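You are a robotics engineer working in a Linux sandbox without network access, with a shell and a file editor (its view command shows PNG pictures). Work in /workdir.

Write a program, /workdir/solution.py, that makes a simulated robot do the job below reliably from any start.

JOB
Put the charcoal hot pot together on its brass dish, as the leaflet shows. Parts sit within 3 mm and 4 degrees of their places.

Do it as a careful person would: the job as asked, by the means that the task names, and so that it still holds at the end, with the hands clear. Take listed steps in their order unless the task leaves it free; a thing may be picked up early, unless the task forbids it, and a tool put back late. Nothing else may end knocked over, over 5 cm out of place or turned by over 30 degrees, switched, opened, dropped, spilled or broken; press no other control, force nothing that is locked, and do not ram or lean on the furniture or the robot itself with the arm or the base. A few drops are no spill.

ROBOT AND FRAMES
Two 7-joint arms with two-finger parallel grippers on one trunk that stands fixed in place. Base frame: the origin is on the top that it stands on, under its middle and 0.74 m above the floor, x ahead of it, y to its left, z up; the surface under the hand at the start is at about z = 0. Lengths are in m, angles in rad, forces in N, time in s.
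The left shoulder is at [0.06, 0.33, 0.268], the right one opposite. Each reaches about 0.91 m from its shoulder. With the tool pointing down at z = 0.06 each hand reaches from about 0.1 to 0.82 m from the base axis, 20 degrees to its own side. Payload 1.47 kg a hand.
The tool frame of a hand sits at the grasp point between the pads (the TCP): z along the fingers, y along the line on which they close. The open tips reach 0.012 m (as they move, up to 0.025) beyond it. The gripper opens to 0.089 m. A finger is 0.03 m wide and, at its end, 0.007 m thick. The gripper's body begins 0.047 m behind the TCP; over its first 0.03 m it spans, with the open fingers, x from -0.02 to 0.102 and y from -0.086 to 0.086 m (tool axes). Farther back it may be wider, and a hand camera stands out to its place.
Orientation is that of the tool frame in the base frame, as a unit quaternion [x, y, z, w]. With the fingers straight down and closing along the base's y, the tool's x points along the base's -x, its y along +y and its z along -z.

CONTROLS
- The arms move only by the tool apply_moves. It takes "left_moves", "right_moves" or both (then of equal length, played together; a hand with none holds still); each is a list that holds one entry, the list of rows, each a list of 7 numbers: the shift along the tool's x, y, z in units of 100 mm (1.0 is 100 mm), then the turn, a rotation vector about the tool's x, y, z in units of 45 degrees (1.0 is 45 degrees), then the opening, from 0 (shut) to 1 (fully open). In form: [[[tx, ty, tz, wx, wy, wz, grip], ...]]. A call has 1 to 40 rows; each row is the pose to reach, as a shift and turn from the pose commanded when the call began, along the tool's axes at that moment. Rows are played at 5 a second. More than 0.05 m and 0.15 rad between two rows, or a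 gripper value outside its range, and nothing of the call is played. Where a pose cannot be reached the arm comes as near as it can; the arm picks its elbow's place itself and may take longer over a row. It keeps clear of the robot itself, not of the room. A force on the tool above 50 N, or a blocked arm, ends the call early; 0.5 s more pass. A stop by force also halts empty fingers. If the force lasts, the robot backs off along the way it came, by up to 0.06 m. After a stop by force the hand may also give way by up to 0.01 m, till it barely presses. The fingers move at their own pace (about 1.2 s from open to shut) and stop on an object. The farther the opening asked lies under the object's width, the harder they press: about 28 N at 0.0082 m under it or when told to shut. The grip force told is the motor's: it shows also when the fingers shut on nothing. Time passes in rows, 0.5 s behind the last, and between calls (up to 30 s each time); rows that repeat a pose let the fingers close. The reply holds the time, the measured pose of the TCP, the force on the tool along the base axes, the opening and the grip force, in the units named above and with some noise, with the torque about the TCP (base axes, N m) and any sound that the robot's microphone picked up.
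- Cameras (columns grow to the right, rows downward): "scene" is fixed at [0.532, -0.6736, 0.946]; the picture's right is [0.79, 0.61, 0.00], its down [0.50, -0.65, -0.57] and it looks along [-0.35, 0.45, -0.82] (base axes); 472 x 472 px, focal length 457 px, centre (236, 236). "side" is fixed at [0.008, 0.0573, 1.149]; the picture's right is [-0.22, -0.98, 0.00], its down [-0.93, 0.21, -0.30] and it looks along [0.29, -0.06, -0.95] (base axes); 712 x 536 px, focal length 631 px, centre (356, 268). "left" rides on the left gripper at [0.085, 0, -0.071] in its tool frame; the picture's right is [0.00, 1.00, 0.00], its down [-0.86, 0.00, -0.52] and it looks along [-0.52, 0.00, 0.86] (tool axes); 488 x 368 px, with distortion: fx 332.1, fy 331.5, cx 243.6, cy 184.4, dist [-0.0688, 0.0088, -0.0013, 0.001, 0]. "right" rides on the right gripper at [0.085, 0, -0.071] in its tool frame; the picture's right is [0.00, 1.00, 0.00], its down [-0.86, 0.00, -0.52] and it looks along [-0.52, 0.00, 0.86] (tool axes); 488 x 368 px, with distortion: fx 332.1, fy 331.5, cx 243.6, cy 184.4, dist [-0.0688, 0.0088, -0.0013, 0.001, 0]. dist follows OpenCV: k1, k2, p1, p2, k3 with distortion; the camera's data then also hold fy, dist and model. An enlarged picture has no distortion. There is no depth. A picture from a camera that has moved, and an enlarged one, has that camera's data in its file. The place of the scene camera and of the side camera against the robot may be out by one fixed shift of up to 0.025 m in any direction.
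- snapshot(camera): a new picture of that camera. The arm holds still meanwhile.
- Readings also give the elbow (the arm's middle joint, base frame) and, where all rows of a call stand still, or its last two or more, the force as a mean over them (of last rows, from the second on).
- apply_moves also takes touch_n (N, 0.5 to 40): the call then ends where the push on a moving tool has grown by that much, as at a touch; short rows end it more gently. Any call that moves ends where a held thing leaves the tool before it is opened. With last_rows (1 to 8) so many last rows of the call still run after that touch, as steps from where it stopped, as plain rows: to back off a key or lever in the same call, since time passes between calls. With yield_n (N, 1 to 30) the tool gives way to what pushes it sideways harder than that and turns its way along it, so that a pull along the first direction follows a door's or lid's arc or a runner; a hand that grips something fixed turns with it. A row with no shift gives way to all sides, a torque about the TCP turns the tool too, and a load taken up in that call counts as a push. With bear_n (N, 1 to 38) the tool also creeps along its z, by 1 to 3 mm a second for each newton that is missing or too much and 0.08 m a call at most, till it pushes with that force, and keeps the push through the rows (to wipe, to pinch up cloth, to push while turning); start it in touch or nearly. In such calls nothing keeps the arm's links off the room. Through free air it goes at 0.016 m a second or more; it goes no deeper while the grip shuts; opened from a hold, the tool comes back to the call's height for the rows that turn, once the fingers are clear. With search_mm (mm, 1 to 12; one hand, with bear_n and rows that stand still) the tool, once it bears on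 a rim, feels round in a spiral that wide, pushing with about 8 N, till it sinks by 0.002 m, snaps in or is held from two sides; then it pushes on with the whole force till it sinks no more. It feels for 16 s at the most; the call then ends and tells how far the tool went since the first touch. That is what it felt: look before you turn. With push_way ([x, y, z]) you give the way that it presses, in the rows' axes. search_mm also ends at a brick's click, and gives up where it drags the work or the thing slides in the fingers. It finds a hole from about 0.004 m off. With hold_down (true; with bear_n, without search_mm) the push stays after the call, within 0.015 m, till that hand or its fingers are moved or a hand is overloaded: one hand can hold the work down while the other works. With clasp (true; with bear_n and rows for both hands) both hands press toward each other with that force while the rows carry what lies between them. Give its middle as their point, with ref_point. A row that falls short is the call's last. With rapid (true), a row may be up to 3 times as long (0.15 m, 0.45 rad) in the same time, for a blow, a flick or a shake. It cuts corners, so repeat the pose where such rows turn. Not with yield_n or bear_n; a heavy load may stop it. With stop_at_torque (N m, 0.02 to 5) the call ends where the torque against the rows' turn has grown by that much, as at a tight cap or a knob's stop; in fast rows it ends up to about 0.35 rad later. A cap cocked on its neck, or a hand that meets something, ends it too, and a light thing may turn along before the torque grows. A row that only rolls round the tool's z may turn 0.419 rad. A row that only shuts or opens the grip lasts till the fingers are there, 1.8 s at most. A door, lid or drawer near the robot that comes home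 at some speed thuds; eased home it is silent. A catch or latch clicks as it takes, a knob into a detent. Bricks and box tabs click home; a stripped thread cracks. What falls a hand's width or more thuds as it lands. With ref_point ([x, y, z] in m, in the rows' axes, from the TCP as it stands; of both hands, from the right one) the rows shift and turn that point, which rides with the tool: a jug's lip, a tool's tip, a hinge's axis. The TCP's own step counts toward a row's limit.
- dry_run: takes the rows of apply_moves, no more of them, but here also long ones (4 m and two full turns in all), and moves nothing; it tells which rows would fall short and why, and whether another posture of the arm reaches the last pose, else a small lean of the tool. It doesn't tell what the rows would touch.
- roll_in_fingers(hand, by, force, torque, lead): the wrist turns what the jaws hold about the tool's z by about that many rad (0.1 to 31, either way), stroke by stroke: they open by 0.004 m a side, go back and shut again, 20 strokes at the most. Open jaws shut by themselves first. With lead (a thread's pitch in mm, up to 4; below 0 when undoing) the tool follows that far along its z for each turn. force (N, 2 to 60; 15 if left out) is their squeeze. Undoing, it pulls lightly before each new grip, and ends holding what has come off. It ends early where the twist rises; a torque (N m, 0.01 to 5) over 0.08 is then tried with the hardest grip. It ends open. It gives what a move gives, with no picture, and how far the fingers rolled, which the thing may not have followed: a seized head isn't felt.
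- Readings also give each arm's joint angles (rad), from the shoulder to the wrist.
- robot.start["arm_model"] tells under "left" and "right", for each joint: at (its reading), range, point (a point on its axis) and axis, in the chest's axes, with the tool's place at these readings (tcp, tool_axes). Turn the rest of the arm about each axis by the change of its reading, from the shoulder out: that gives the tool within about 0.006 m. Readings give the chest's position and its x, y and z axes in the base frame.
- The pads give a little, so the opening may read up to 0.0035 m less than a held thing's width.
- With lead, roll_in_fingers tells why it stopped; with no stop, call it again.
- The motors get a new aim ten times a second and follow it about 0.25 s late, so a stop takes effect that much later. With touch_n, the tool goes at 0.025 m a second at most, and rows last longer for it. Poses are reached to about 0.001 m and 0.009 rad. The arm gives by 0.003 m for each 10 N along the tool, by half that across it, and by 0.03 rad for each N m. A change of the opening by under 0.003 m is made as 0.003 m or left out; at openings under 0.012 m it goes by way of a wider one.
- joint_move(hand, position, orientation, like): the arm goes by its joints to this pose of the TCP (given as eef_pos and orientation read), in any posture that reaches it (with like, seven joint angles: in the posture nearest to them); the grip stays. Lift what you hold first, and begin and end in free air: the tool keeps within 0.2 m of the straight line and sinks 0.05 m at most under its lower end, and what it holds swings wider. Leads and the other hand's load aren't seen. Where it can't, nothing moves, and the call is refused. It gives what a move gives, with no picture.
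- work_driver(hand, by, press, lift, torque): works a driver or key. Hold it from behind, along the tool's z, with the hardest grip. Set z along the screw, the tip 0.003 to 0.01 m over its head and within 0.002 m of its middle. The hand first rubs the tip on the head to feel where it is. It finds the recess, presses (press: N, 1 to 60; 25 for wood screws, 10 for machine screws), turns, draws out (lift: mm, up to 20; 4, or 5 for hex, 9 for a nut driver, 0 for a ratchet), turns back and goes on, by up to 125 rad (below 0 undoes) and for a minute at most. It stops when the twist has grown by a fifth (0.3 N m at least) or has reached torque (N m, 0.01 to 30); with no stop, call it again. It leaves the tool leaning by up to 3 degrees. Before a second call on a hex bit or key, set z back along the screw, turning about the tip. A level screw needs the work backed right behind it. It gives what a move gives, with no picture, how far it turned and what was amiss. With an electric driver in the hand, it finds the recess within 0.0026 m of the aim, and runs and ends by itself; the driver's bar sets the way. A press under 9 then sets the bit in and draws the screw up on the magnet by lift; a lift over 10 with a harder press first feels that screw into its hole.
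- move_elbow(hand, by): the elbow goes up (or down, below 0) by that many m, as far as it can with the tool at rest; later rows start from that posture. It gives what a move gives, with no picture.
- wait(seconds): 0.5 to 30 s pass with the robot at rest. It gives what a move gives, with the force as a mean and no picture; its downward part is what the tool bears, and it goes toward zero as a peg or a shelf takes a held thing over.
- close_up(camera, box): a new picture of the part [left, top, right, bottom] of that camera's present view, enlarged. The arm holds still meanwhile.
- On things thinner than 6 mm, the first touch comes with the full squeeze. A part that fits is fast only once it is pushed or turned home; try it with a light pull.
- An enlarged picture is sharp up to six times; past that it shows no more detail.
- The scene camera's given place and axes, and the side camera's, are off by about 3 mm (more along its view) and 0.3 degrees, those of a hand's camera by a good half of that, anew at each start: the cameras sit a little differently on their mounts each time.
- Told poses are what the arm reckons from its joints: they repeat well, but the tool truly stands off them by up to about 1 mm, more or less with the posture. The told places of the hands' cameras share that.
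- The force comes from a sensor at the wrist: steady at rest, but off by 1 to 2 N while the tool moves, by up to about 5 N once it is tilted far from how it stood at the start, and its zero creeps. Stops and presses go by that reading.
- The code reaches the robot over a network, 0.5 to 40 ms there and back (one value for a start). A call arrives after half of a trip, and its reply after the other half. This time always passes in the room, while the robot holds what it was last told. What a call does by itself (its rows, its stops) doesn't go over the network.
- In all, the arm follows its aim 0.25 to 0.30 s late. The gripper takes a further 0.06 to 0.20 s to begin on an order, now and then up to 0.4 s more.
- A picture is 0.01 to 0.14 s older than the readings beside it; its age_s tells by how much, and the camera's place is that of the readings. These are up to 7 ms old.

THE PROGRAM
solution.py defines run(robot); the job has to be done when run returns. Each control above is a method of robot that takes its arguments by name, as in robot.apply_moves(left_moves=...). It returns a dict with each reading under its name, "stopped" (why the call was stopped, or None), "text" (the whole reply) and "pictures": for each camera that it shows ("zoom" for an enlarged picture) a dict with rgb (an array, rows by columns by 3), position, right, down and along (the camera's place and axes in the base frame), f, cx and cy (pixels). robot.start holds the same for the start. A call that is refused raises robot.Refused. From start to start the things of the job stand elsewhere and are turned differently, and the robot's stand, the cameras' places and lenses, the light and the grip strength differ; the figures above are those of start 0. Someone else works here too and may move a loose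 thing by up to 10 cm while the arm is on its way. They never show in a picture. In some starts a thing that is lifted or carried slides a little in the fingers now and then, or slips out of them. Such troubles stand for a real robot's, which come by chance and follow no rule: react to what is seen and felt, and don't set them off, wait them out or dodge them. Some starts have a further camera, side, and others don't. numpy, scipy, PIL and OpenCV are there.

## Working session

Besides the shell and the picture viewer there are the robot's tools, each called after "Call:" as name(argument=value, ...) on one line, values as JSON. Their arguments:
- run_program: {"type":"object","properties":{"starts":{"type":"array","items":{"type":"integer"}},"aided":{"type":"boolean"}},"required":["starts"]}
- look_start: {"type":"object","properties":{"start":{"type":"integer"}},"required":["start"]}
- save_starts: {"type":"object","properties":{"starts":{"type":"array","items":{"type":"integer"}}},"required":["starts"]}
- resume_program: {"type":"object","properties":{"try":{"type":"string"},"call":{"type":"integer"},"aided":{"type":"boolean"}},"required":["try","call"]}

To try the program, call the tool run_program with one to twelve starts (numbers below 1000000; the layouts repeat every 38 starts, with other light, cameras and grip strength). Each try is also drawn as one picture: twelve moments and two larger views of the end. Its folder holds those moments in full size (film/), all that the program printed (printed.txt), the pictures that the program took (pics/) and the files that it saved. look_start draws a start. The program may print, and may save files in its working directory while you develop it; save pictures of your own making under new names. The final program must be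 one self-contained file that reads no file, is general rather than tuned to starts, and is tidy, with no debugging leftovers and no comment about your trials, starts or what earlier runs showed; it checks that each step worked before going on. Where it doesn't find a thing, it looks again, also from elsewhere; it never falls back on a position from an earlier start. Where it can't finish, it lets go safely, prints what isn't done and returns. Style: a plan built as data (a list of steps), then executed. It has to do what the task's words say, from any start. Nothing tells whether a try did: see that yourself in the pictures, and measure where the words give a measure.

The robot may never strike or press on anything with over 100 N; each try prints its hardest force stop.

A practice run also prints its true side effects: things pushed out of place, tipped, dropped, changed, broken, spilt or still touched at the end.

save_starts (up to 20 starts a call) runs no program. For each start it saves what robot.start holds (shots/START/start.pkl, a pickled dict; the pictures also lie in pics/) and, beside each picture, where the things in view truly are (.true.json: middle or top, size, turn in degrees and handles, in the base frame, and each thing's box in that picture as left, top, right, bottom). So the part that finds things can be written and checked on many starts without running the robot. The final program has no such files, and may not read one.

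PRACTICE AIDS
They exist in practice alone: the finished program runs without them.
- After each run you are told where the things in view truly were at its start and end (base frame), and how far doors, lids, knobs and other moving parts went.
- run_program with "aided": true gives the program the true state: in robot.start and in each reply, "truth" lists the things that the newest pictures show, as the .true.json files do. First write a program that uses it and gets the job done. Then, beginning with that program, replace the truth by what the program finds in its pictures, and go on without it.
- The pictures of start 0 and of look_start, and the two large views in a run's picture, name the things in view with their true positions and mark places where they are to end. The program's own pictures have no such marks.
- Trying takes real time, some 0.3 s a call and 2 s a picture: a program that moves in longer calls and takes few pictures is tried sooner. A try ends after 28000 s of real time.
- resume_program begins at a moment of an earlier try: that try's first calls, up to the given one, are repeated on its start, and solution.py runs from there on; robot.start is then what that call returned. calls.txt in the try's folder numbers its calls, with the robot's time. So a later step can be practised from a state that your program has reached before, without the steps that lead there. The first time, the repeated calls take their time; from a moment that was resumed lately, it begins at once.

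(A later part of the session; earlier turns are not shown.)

View /workdir/runs/003_start0/pics/001_zoom.png

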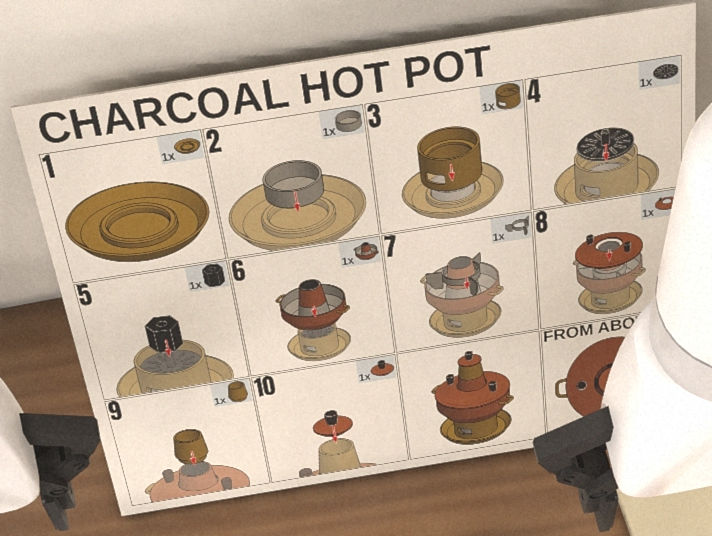

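View /workdir/runs/003_start0/pics/002_zoom.png

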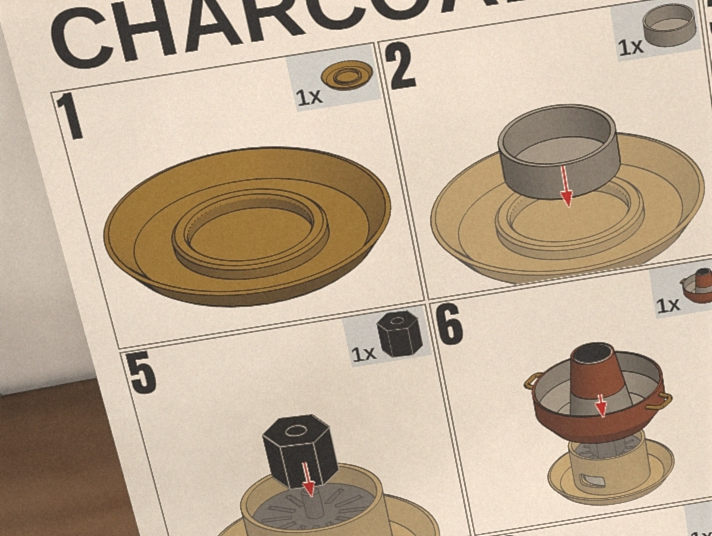

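View /workdir/runs/003_start0/pics/003_zoom.png

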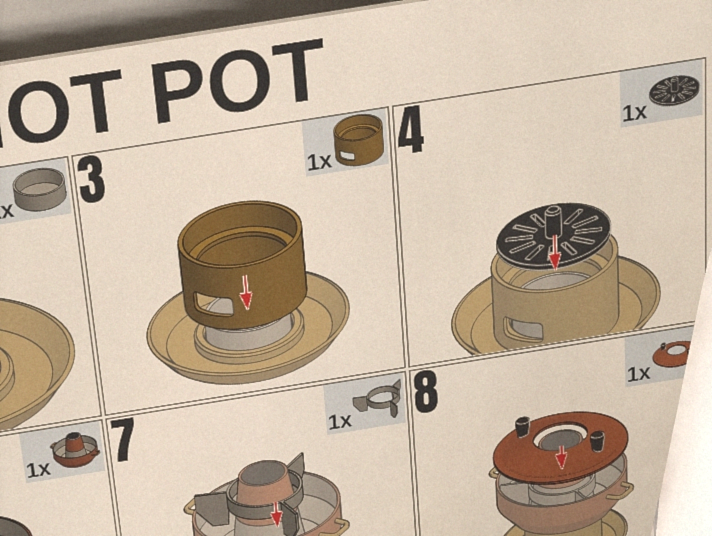

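View /workdir/runs/003_start0/pics/004_zoom.png

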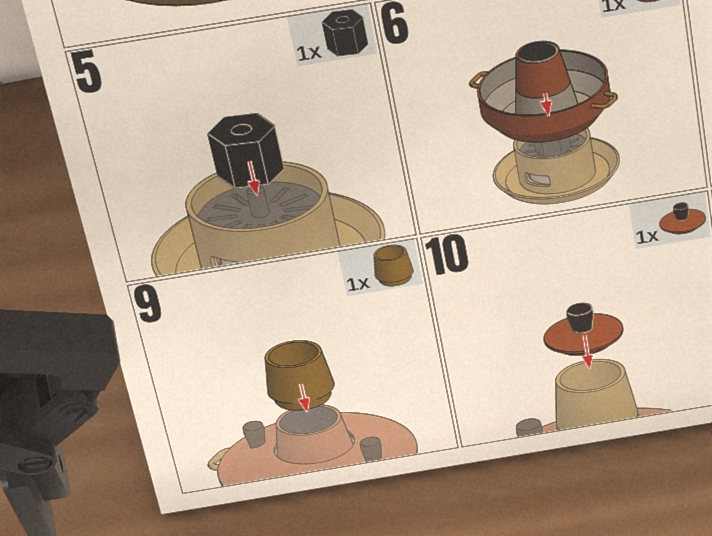

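View /workdir/runs/003_start0/pics/005_zoom.png

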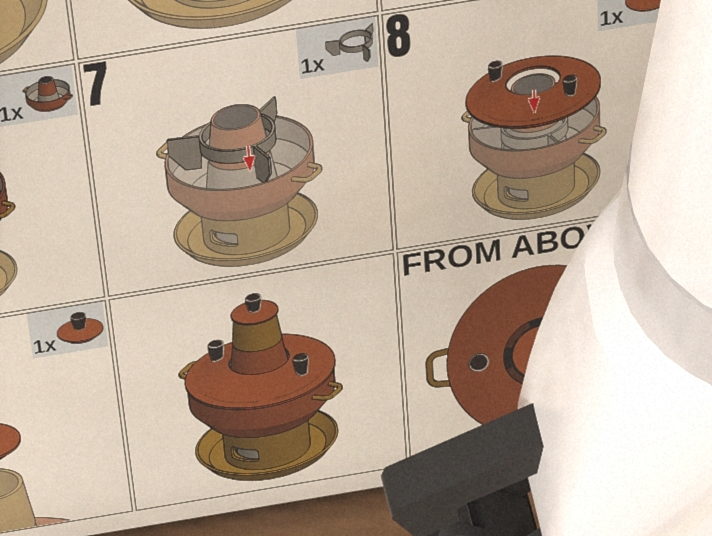

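View /workdir/runs/003_start0/film.png

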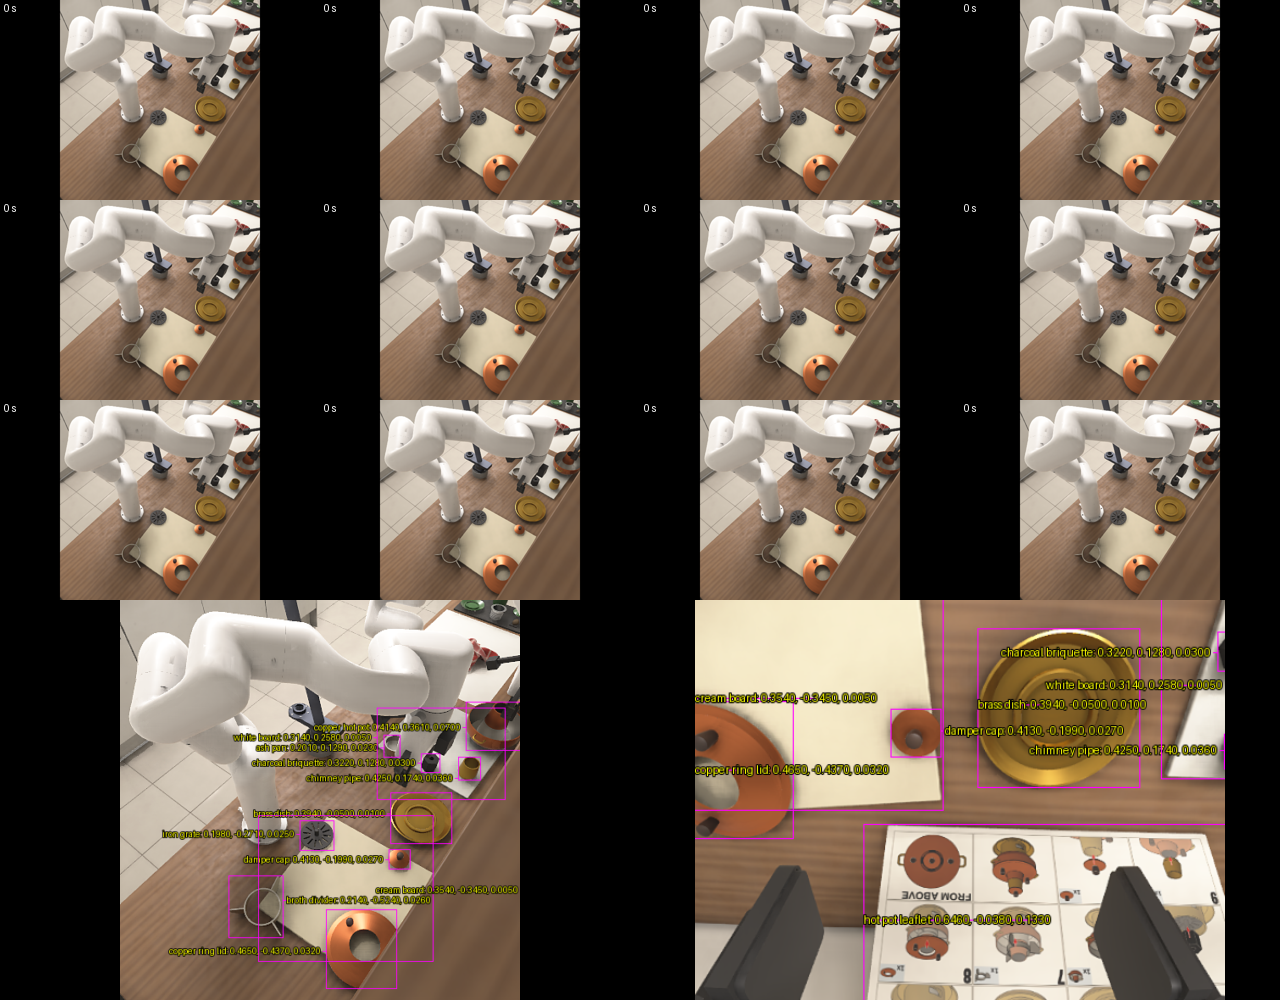

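```bash
cd /workdir; cat > summ.py <<'EOF'
import json,glob,pickle,numpy as np,cv2
for s in range(26):
    th={}
    for f in glob.glob(f'shots/{s}/pics/*.true.json'):
        for t in json.load(open(f))['things']: th[t['name']]=t
    st=pickle.load(open(f'shots/{s}/start.pkl','rb'))
    print('==',s,st['left_eef_pos'],st['right_eef_pos'],st['chest position'])
    for n,t in th.items():
        print('  ',n,t['centre'],t['size'],t['yaw'],t['tilt'],t['foot_top_z'])
EOF
python3 summ.py | head -120
python3 - <<'EOF'
import pickle,numpy as np,cv2
for cam in ['side','scene']:
  for k in range(3):
    ims=[]
    for s in range(k*9,min(26,k*9+9)):
        st=pickle.load(open(f'/workdir/shots/{s}/start.pkl','rb'))
        im=cv2.resize(st['pictures'][cam]['rgb'][...,::-1],(600,450) if cam=='side' else (450,450),interpolation=cv2.INTER_AREA).copy()
        cv2.putText(im,str(s),(5,25),0,1,(0,0,255),2);ims.append(im)
    while len(ims)<9: ims.append(ims[0]*0)
    cv2.imwrite(f'/workdir/pics/m_{cam}{k}.png',np.vstack([np.hstack(ims[i:i+3]) for i in (0,3,6)]))
EOF
```

```text
== 0 [0.4512, 0.2323, 0.257] [0.3612, -0.1518, 0.3158] [0.0002, 0.0, 0.268]
   brass dish [0.394, -0.05, 0.01] [0.168, 0.168, 0.019] 5.0 0 [0.0, 0.019]
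   ash pan [0.201, 0.129, 0.023] [0.071, 0.071, 0.026] 163.0 0 [0.01, 0.036]
   brass fire stand [0.207, 0.302, 0.041] [0.101, 0.101, 0.062] -27.0 0 [0.01, 0.072]
   iron grate [0.198, -0.271, 0.025] [0.09, 0.09, 0.03] 29.0 0 [0.01, 0.04]
   charcoal briquette [0.322, 0.128, 0.03] [0.041, 0.047, 0.04] -117.0 0 [0.01, 0.05]
   copper hot pot [0.414, 0.361, 0.07] [0.215, 0.17, 0.12] -98.0 0 [0.01, 0.13]
   broth divider [0.214, -0.524, 0.026] [0.14, 0.124, 0.046] 133.0 7 [-0.009, 0.061]
   copper ring lid [0.465, -0.437, 0.032] [0.174, 0.174, 0.043] 161.0 0 [0.01, 0.053]
   chimney pipe [0.425, 0.174, 0.036] [0.057, 0.057, 0.052] -171.0 0 [0.01, 0.062]
   damper cap [0.413, -0.199, 0.027] [0.054, 0.054, 0.033] 78.0 0 [0.01, 0.043]
   white board [0.314, 0.258, 0.005] [0.32, 0.32, 0.01] -92.0 0 [0.0, 0.01]
   cream board [0.354, -0.345, 0.005] [0.32, 0.32, 0.01] -86.0 0 [0.0, 0.01]
   hot pot leaflet [0.646, -0.038, 0.133] [0.42, 0.193, 0.265] -92.0 0 [0.0, 0.265]
== 1 [0.3876, 0.5103, 0.2991] [0.3897, 0.0403, 0.3109] [0.0002, 0.0001, 0.2679]
   brass dish [0.362, 0.119, 0.01] [0.168, 0.168, 0.019] -64.0 0 [0.0, 0.019]
   ash pan [0.212, 0.341, 0.023] [0.071, 0.071, 0.026] -39.0 0 [0.01, 0.036]
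   brass fire stand [0.199, 0.538, 0.041] [0.101, 0.101, 0.062] 82.0 0 [0.01, 0.072]
   iron grate [0.191, -0.135, 0.025] [0.09, 0.09, 0.03] -162.0 0 [0.01, 0.04]
   charcoal briquette [0.357, 0.317, 0.03] [0.041, 0.047, 0.04] -145.0 0 [0.01, 0.05]
   copper hot pot [0.475, 0.53, 0.07] [0.215, 0.17, 0.12] -57.0 0 [0.01, 0.13]
   broth divider [0.236, -0.305, 0.033] [0.14, 0.124, 0.046] 15.0 0 [0.01, 0.056]
   copper ring lid [0.47, -0.294, 0.031] [0.174, 0.174, 0.043] -162.0 7 [-0.005, 0.066]
   chimney pipe [0.488, 0.302, 0.036] [0.057, 0.057, 0.052] 129.0 0 [0.01, 0.062]
   damper cap [0.315, -0.049, 0.027] [0.054, 0.054, 0.033] 2.0 0 [0.01, 0.043]
   white board [0.358, 0.457, 0.005] [0.32, 0.32, 0.01] -89.0 0 [0.0, 0.01]
   hot pot leaflet [0.647, 0.114, 0.133] [0.42, 0.193, 0.265] -90.0 0 [0.0, 0.265]
   cream board [0.339, -0.206, 0.005] [0.32, 0.32, 0.01] -82.0 0 [0.0, 0.01]
   bamboo tray [0.528, 0.8, 0.011] [0.2, 0.26, 0.022] -90.0 0 [0.0, 0.022]
== 2 [0.3889, 0.0462, 0.31] [0.3539, -0.298, 0.328] [-0.0, 0.0001, 0.268]
   brass dish [0.278, -0.162, 0.01] [0.168, 0.168, 0.019] 5.0 0 [0.0, 0.019]
   ash pan [0.173, 0.042, 0.018] [0.071, 0.071, 0.026] -136.0 9 [-0.003, 0.039]
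   brass fire stand [0.183, 0.203, 0.038] [0.101, 0.101, 0.062] -68.0 9 [-0.002, 0.079]
   iron grate [0.234, -0.387, 0.025] [0.09, 0.09, 0.03] -14.0 0 [0.01, 0.04]
   charcoal briquette [0.333, 0.034, 0.03] [0.041, 0.047, 0.04] 61.0 0 [0.01, 0.05]
   copper hot pot [0.5, 0.232, 0.07] [0.215, 0.17, 0.12] 176.0 0 [0.01, 0.13]
   broth divider [0.183, -0.551, 0.026] [0.14, 0.124, 0.046] 55.0 7 [-0.009, 0.061]
   copper ring lid [0.527, -0.585, 0.031] [0.174, 0.174, 0.043] 172.0 7 [-0.003, 0.064]
   chimney pipe [0.481, -0.017, 0.036] [0.057, 0.057, 0.052] 10.0 0 [0.01, 0.062]
   damper cap [0.34, -0.384, 0.027] [0.054, 0.054, 0.033] -12.0 0 [0.01, 0.043]
   white board [0.363, 0.14, 0.005] [0.32, 0.32, 0.01] -90.0 0 [0.0, 0.01]
   hot pot leaflet [0.638, -0.17, 0.133] [0.42, 0.193, 0.265] -90.0 0 [0.0, 0.265]
   cream board [0.36, -0.524, 0.005] [0.32, 0.32, 0.01] -89.0 0 [0.0, 0.01]
== 3 [0.388, 0.0565, 0.2948] [0.4075, -0.3251, 0.3105] [0.0, -0.0001, 0.2681]
   brass dish [0.428, -0.203, 0.01] [0.168, 0.168, 0.019] 98.0 0 [0.0, 0.019]
   ash pan [0.213, 0.086, 0.023] [0.071, 0.071, 0.026] -178.0 0 [0.01, 0.036]
   brass fire stand [0.171, 0.222, 0.037] [0.101, 0.101, 0.062] -100.0 8 [-0.001, 0.076]
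   iron grate [0.194, -0.36, 0.023] [0.09, 0.09, 0.03] 165.0 11 [-0.002, 0.048]
   charcoal briquette [0.336, 0.006, 0.03] [0.041, 0.047, 0.04] 88.0 0 [0.01, 0.05]
   copper hot pot [0.394, 0.238, 0.07] [0.215, 0.17, 0.12] 113.0 0 [0.01, 0.13]
   broth divider [0.171, -0.569, 0.026] [0.14, 0.124, 0.046] 115.0 7 [-0.009, 0.061]
   copper ring lid [0.471, -0.542, 0.032] [0.174, 0.174, 0.043] -165.0 0 [0.01, 0.053]
   chimney pipe [0.483, 0.017, 0.036] [0.057, 0.057, 0.052] 163.0 0 [0.01, 0.062]
   damper cap [0.442, -0.348, 0.027] [0.054, 0.054, 0.033] 70.0 0 [0.01, 0.043]
   white board [0.361, 0.156, 0.005] [0.32, 0.32, 0.01] -90.0 0 [0.0, 0.01]
   hot pot leaflet [0.638, -0.196, 0.133] [0.42, 0.193, 0.265] -90.0 0 [0.0, 0.265]
   cream board [0.363, -0.494, 0.005] [0.32, 0.32, 0.01] -91.0 0 [0.0, 0.01]
== 4 [0.4623, -0.0177, 0.2833] [0.228, -0.6935, 0.263] [-0.0002, 0.0, 0.2678]
   brass dish [0.393, -0.195, 0.01] [0.168, 0.168, 0.019] -14.0 0 [0.0, 0.019]
   ash pan [0.22, -0.016, 0.023] [0.071, 0.071, 0.026] -45.0 0 [0.01, 0.036]
   brass fire stand [0.137, 0.133, 0.038] [0.101, 0.101, 0.062] -113.0 8 [-0.003, 0.078]
   iron grate [0.191, -0.418, 0.025] [0.09, 0.09, 0.03] 87.0 0 [0.01, 0.04]
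   charcoal briquette [0.341, -0.006, 0.03] [0.041, 0.047, 0.04] 17.0 0 [0.01, 0.05]
   copper hot pot [0.43, 0.235, 0.07] [0.215, 0.17, 0.12] 79.0 0 [0.01, 0.13]
   broth divider [0.253, -0.597, 0.033] [0.14, 0.124, 0.046] -107.0 0 [0.01, 0.056]
   copper ring lid [0.478, -0.553, 0.032] [0.174, 0.174, 0.043] -30.0 0 [0.01, 0.053]
   chimney pipe [0.461, 0.049, 0.036] [0.057, 0.057, 0.052] -69.0 0 [0.01, 0.062]
   damper cap [0.319, -0.37, 0.027] [0.054, 0.054, 0.033] -168.0 0 [0.01, 0.043]
   hot pot leaflet [0.637, -0.181, 0.133] [0.42, 0.193, 0.265] -87.0 0 [0.0, 0.265]
   cream board [0.346, -0.492, 0.005] [0.32, 0.32, 0.01] -92.0 0 [0.0, 0.01]
   white board [0.324, 0.148, 0.005] [0.32, 0.32, 0.01] -81.0 0 [0.0, 0.01]
== 5 [0.3036, 0.6481, 0.2459] [0.3869, -0.0609, 0.3183] [-0.0002, -0.0002, 0.2679]
   brass dish [0.385, 0.0, 0.01] [0.168, 0.168, 0.019] 155.0 0 [0.0, 0.019]
   ash pan [0.164, 0.201, 0.018] [0.071, 0.071, 0.026] 83.0 9 [-0.001, 0.037]
   brass fire stand [0.217, 0.347, 0.041] [0.101, 0.101, 0.062] 125.0 0 [0.01, 0.072]
   iron grate [0.153, -0.201, 0.02] [0.09, 0.09, 0.03] 25.0 7 [-0.002, 0.042]
   charcoal briquette [0.326, 0.196, 0.03] [0.041, 0.047, 0.04] -134.0 0 [0.01, 0.05]
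   copper hot pot [0.455, 0.418, 0.07] [0.215, 0.17, 0.12] -91.0 0 [0.01, 0.13]
   broth divider [0.221, -0.423, 0.031] [0.14, 0.124, 0.046] -113.0 7 [-0.002, 0.065]
   copper ring lid [0.475, -0.453, 0.029] [0.174, 0.174, 0.043] 109.0 5 [-0.003, 0.061]
   chimney pipe [0.488, 0.211, 0.036] [0.057, 0.057, 0.052] 20.0 0 [0.01, 0.062]
   damper cap [0.454, -0.193, 0.027] [0.054, 0.054, 0.033] -89.0 0 [0.01, 0.043]Traceback (most recent call last):
  File "/workdir/summ.py", line 9, in <module>
    print('  ',n,t['centre'],t['size'],t['yaw'],t['tilt'],t['foot_top_z'])
                             ~^^^^^^^^
KeyError: 'size'
```

View /workdir/pics/m_side0.png

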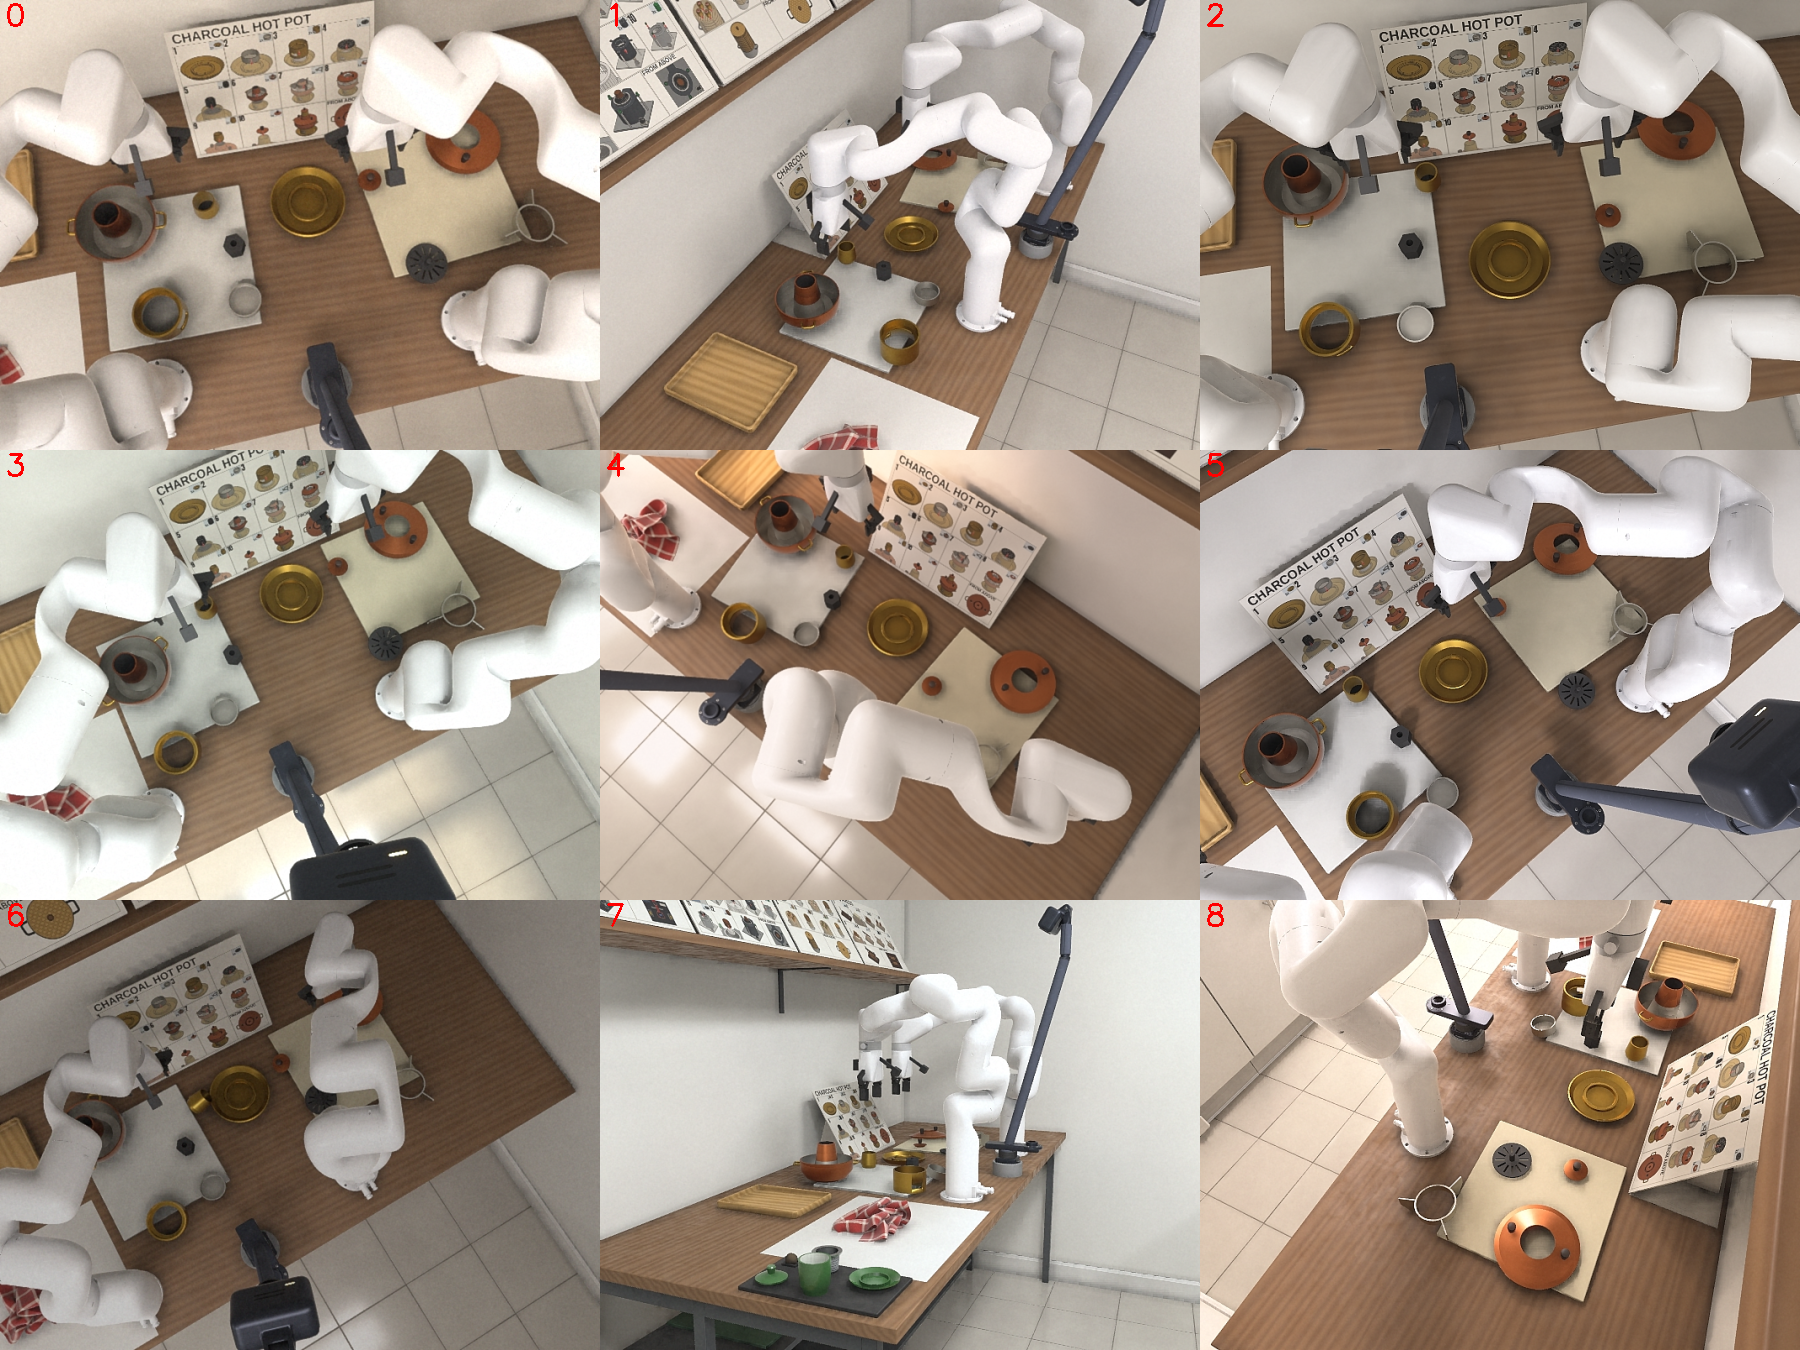

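View /workdir/pics/m_side1.png

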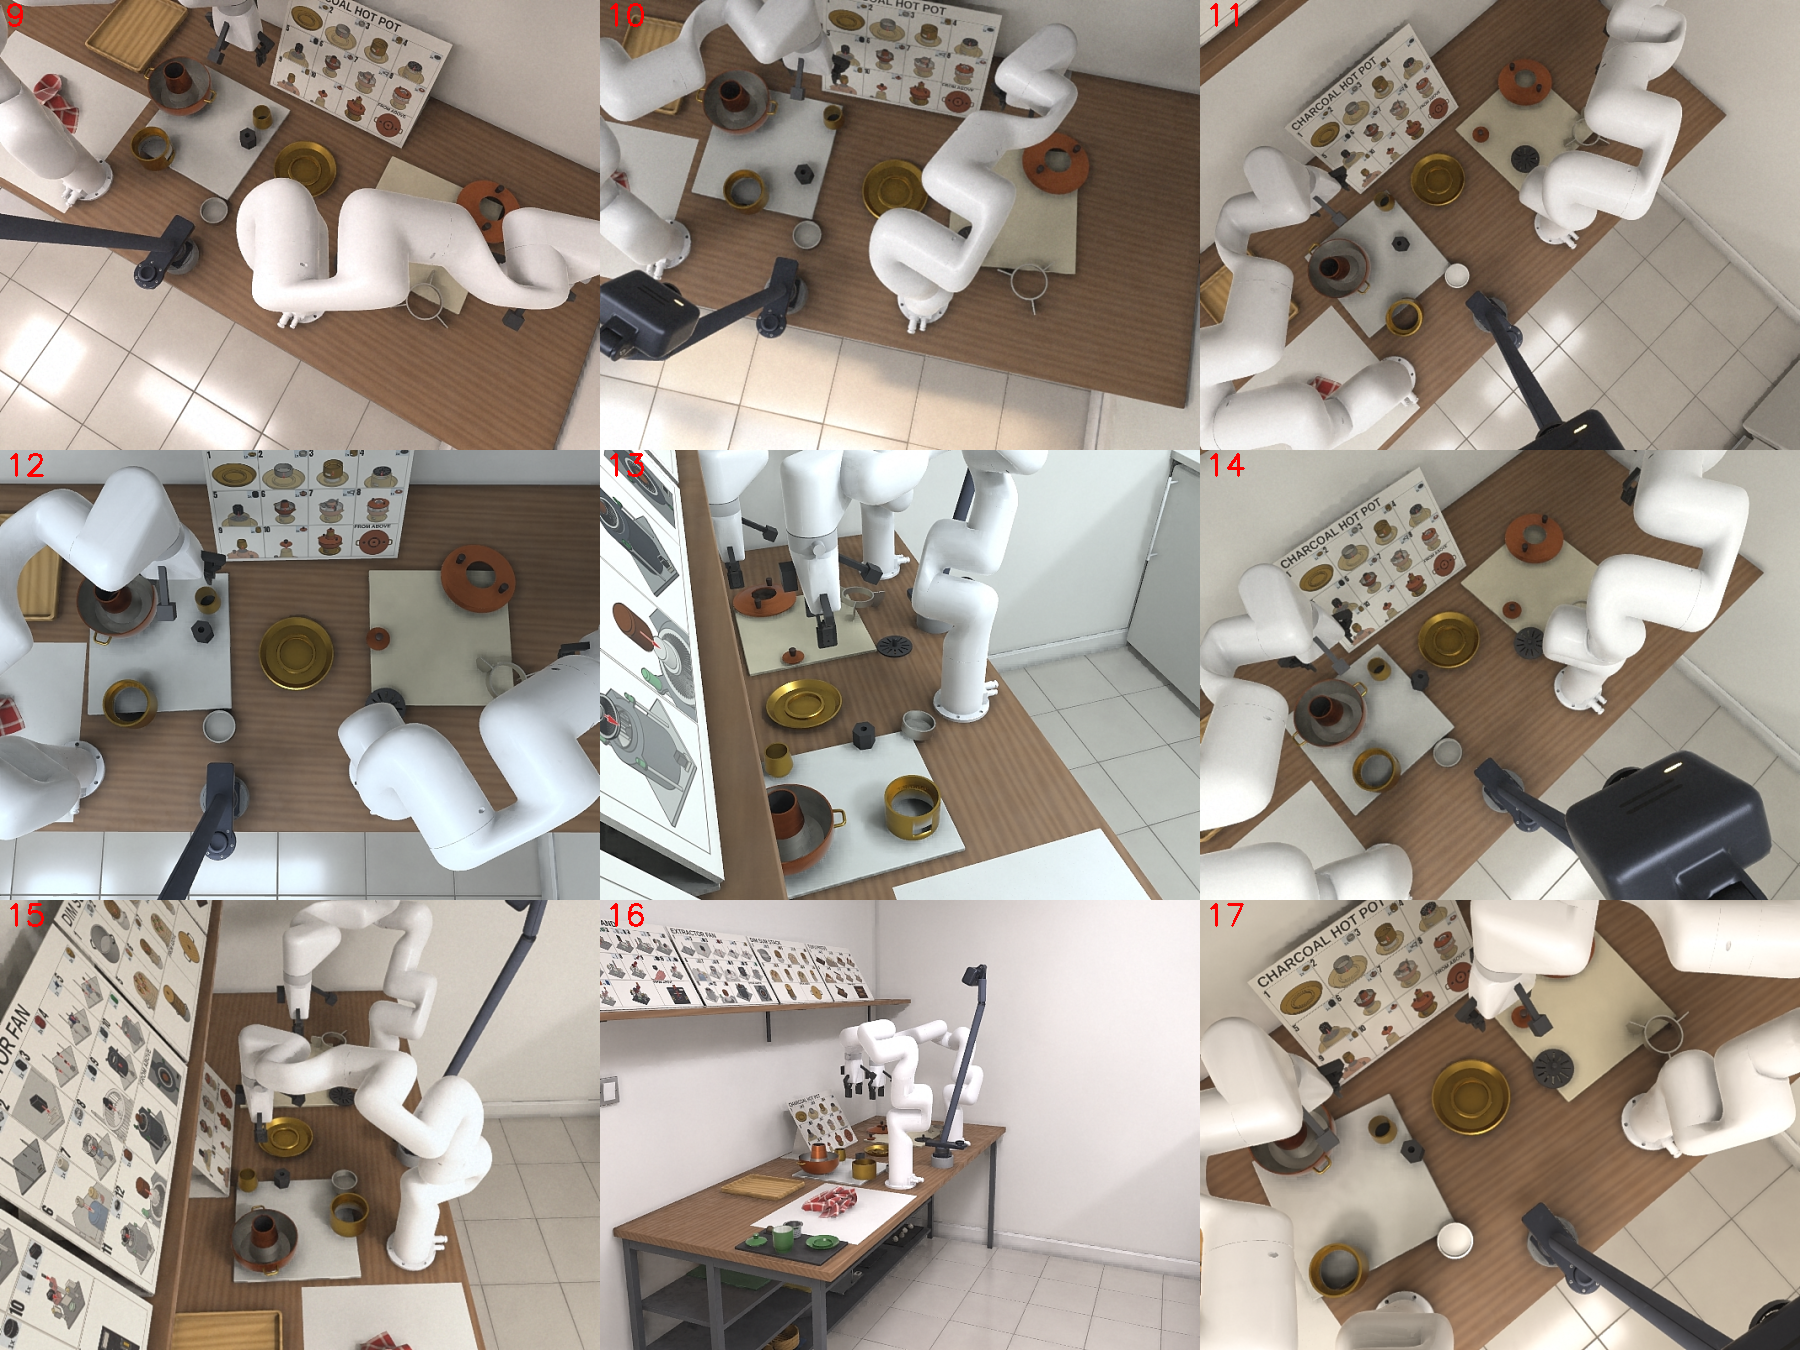

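```bash
cd /workdir; cat > summ.py <<'EOF'
import json,glob,pickle,numpy as np,cv2
A={}
for s in range(26):
    th={}
    for f in glob.glob(f'shots/{s}/pics/*.true.json'):
        for t in json.load(open(f))['things']: th[t['name']]=t
    st=pickle.load(open(f'shots/{s}/start.pkl','rb'))
    print(s,st['left_eef_pos'],st['right_eef_pos'],list(st['pictures']), st['pictures']['left']['rgb'].shape, st['pictures']['left']['f'],st['pictures']['right']['f'], st['left_joint angles'][::2],st['right_joint angles'][::2])
    for n,t in th.items(): A.setdefault(n,{})[s]=t
for n,d in A.items():
    try:
        c=np.array([t['centre'] for t in d.values()])
        rel=np.array([t['centre'][1]-A['hot pot leaflet'][s]['centre'][1] for s,t in d.items() if s in A['hot pot leaflet']])
        print(n,len(d),c.min(0),c.max(0),'rel y',rel.min().round(3),rel.max().round(3),set(tuple(t['size']) for t in d.values()),{s:t['tilt'] for s,t in d.items() if t['tilt']})
    except Exception as e: print(n,list(d.values())[0])
EOF
python3 summ.py
```

```text
0 [0.4512, 0.2323, 0.257] [0.3612, -0.1518, 0.3158] ['scene', 'right', 'left', 'side'] (368, 488, 3) 332.1 332.1 [1.384, -0.977, -0.408, -2.552] [1.08, -0.429, -0.202, -2.409]
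1 [0.3876, 0.5103, 0.2991] [0.3897, 0.0403, 0.3109] ['scene', 'right', 'left', 'side'] (368, 488, 3) 332.1 332.1 [-0.799, 0.251, 0.093, 2.553] [0.761, 0.086, -0.005, -2.295]
2 [0.3889, 0.0462, 0.31] [0.3539, -0.298, 0.328] ['scene', 'right', 'left', 'side'] (368, 488, 3) 332.1 332.1 [0.705, 0.007, 0.002, -2.429] [1.204, -0.67, -0.52, -2.435]
3 [0.388, 0.0565, 0.2948] [0.4075, -0.3251, 0.3105] ['scene', 'right', 'left', 'side'] (368, 488, 3) 332.1 332.1 [0.613, 0.075, 0.014, -2.457] [1.065, -0.766, -0.463, -2.672]
4 [0.4623, -0.0177, 0.2833] [0.228, -0.6935, 0.263] ['scene', 'right', 'left', 'side'] (368, 488, 3) 332.1 332.1 [0.487, 0.251, -0.049, -2.395] [-1.08, -0.052, -0.014, 2.014]
5 [0.3036, 0.6481, 0.2459] [0.3869, -0.0609, 0.3183] ['scene', 'right', 'left', 'side'] (368, 488, 3) 332.1 332.1 [-0.253, -0.604, -0.183, 2.379] [0.661, 0.024, 0.005, -2.457]
6 [0.4616, 0.028, 0.27] [0.44, -0.46, 0.2663] ['scene', 'right', 'left', 'side'] (368, 488, 3) 332.1 332.1 [0.412, 0.244, -0.023, -2.48] [-1.222, 0.782, 0.276, 2.573]
7 [0.419, 0.1967, 0.2728] [0.4447, -0.1281, 0.2559] ['scene', 'right', 'left', 'side'] (368, 488, 3) 332.1 332.1 [0.667, -0.274, -0.093, -2.704] [0.73, -0.234, -0.035, -2.632]
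8 [0.3565, 0.1624, 0.3303] [0.3651, -0.1421, 0.3389] ['scene', 'right', 'left', 'side'] (368, 488, 3) 332.1 332.1 [1.077, -0.426, -0.211, -2.41] [1.049, -0.389, -0.166, -2.424]
9 [0.4594, 0.0528, 0.2549] [0.2427, -0.6863, 0.2687] ['scene', 'right', 'left', 'side'] (368, 488, 3) 332.1 332.1 [0.454, 0.155, -0.007, -2.531] [-1.073, -0.021, -0.005, 2.049]
10 [0.4629, 0.0059, 0.2902] [0.4733, -0.4612, 0.2941] ['scene', 'right', 'left', 'side'] (368, 488, 3) 332.1 332.1 [0.454, 0.241, -0.033, -2.438] [-1.093, 0.719, 0.136, 2.714]
11 [0.4923, 0.0826, 0.2374] [0.2487, -0.6835, 0.2659] ['scene', 'right', 'left', 'side'] (368, 488, 3) 332.1 332.1 [0.089, 0.449, -0.047, -2.587] [-1.314, 0.211, 0.058, 2.011]
12 [0.3883, 0.045, 0.3242] [0.258, -0.6779, 0.2651] ['scene', 'right', 'left', 'side'] (368, 488, 3) 332.1 332.1 [0.567, 0.136, 0.021, -2.447] [-1.054, 0.0, 0.0, 2.089]
13 [0.3769, 0.4265, 0.346] [0.494, 0.0067, 0.2434] ['scene', 'right', 'left', 'side'] (368, 488, 3) 332.1 332.1 [-0.778, 0.354, 0.18, 2.656] [0.396, 0.302, -0.084, -2.424]
14 [0.4551, 0.0823, 0.2516] [0.2605, -0.6767, 0.3138] ['scene', 'right', 'left', 'side'] (368, 488, 3) 332.1 332.1 [0.463, 0.098, 0.003, -2.585] [-1.054, 0.005, 0.002, 2.093]
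15 [0.4388, 0.1475, 0.2973] [0.3391, -0.1959, 0.3459] ['scene', 'right', 'left', 'side'] (368, 488, 3) 332.1 332.1 [1.234, -0.698, -0.176, -2.541] [1.093, -0.442, -0.264, -2.4]
16 [0.3699, 0.1298, 0.3224] [0.4158, -0.202, 0.2558] ['scene', 'right', 'left', 'side'] (368, 488, 3) 332.1 332.1 [1.066, -0.4, -0.159, -2.414] [1.396, -0.88, -0.438, -2.412]
17 [0.4221, 0.1907, 0.2927] [0.3589, -0.1567, 0.3141] ['scene', 'right', 'left', 'side'] (368, 488, 3) 332.1 332.1 [0.677, -0.271, -0.086, -2.695] [1.026, -0.394, -0.188, -2.431]
18 [0.4629, -0.006, 0.3116] [0.2427, -0.6861, 0.2983] ['scene', 'right', 'left', 'side'] (368, 488, 3) 332.1 332.1 [0.489, 0.229, -0.037, -2.421] [-1.546, 0.394, 0.113, 1.944]
19 [0.4488, 0.114, 0.2424] [0.422, -0.189, 0.3084] ['scene', 'right', 'left', 'side'] (368, 488, 3) 332.1 332.1 [0.461, 0.045, 0.003, -2.637] [1.436, -0.85, -0.386, -2.421]
20 [0.3898, -0.036, 0.2936] [0.4103, -0.5254, 0.346] ['scene', 'right', 'left', 'side'] (368, 488, 3) 332.1 332.1 [0.759, 0.08, -0.003, -2.302] [-1.236, 0.604, 0.188, 2.461]
21 [0.4585, 0.0628, 0.2523] [0.4889, -0.3973, 0.2646] ['scene', 'right', 'left', 'side'] (368, 488, 3) 332.1 332.1 [0.503, 0.089, -0.002, -2.548] [-1.223, 0.974, 0.232, 2.794]
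22 [0.4384, 0.147, 0.2784] [0.3485, -0.1787, 0.3378] ['scene', 'right', 'left', 'side'] (368, 488, 3) 332.1 332.1 [0.698, -0.227, -0.047, -2.653] [1.072, -0.426, -0.232, -2.412]
23 [0.3906, -0.0311, 0.3179] [0.3933, -0.4738, 0.3121] ['scene', 'right', 'left', 'side'] (368, 488, 3) 332.1 332.1 [0.754, 0.077, -0.003, -2.309] [-1.042, 0.51, 0.223, 2.52]
24 [0.3626, 0.1458, 0.3146] [0.5797, -0.3009, 0.2464] ['scene', 'right', 'left', 'side'] (368, 488, 3) 332.1 332.1 [1.07, -0.417, -0.188, -2.412] [2.026, -1.569, -0.766, -2.562]
25 [0.4627, -0.001, 0.2642] [0.367, -0.2817, 0.3399] ['scene', 'right', 'left', 'side'] (368, 488, 3) 332.1 332.1 [0.565, 0.133, -0.021, -2.438] [1.246, -0.684, -0.494, -2.433]
brass dish 26 [ 0.278 -0.218  0.01 ] [0.428 0.234 0.01 ] rel y -0.078 0.065 {(0.168, 0.168, 0.019)} {}
ash pan 26 [ 0.125 -0.059  0.013] [0.243 0.385 0.023] rel y 0.123 0.282 {(0.071, 0.071, 0.026)} {2: 9, 5: 9, 7: 17, 8: 10, 11: 9, 13: 11, 17: 10, 20: 12, 24: 9}
brass fire stand 26 [0.137 0.133 0.036] [0.272 0.609 0.041] rel y 0.269 0.466 {(0.101, 0.101, 0.062)} {2: 9, 3: 8, 4: 8, 6: 9, 11: 8, 18: 9, 25: 6}
iron grate 26 [ 0.105 -0.484  0.015] [0.281 0.072 0.025] rel y -0.337 -0.11 {(0.09, 0.09, 0.03)} {3: 11, 5: 7, 9: 12, 12: 12, 14: 13, 15: 10, 20: 7, 21: 9, 23: 8}
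charcoal briquette 26 [ 0.283 -0.062  0.026] [0.492 0.391 0.03 ] rel y 0.118 0.235 {(0.041, 0.047, 0.04)} {14: 19, 23: 20}
copper hot pot 26 [0.394 0.146 0.07 ] [0.513 0.6   0.07 ] rel y 0.324 0.45 {(0.215, 0.17, 0.12)} {}
broth divider 26 [ 0.142 -0.671  0.026] [ 0.253 -0.14   0.033] rel y -0.501 -0.315 {(0.14, 0.124, 0.046)} {0: 7, 2: 7, 3: 7, 5: 7, 6: 7, 8: 7, 9: 7, 10: 7, 11: 7, 12: 7, 13: 7, 14: 7, 15: 7, 16: 7, 17: 7, 18: 7, 19: 7, 20: 7, 22: 7, 23: 7, 24: 7, 25: 7}
copper ring lid 26 [ 0.402 -0.644  0.029] [ 0.527 -0.236  0.032] rel y -0.531 -0.333 {(0.174, 0.174, 0.043)} {1: 7, 2: 7, 5: 5, 6: 6, 7: 6, 9: 6, 10: 7, 11: 7, 12: 7, 18: 5, 19: 7, 20: 7, 24: 7, 25: 7}
chimney pipe 26 [ 0.375 -0.054  0.032] [0.488 0.412 0.036] rel y 0.086 0.241 {(0.057, 0.057, 0.052)} {6: 64, 18: 64}
damper cap 26 [ 0.315 -0.384  0.023] [0.483 0.056 0.027] rel y -0.271 -0.14 {(0.054, 0.054, 0.033)} {6: 25, 20: 25}
white board 26 [0.313 0.09  0.005] [0.364 0.54  0.005] rel y 0.264 0.355 {(0.32, 0.32, 0.01)} {}
cream board 26 [ 0.31  -0.556  0.005] [ 0.363 -0.081  0.005] rel y -0.393 -0.252 {(0.32, 0.32, 0.01)} {}
hot pot leaflet 26 [ 0.598 -0.242  0.133] [0.65  0.23  0.133] rel y 0.0 0.0 {(0.42, 0.193, 0.265)} {}
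bamboo tray 2 [0.528 0.7   0.011] [0.528 0.8   0.011] rel y 0.622 0.686 {(0.2, 0.26, 0.022)} {}
red towel {'name': 'red towel', 'centre': [0.171, 0.767, 0.023], 'corners': [[0.101, 0.731, 0.038], [0.152, 0.652, 0.001], [0.276, 0.821, 0.01], [0.176, 0.879, 0.002]], 'top_z': 0.07, 'own_corners': [[0.176, 0.879, 0.002], [0.113, 0.752, 0.002], [0.152, 0.652, 0.001], [0.255, 0.827, 0.001]], 'lies_open': 0.23, 'box': [290, -11, 474, 69]}
```

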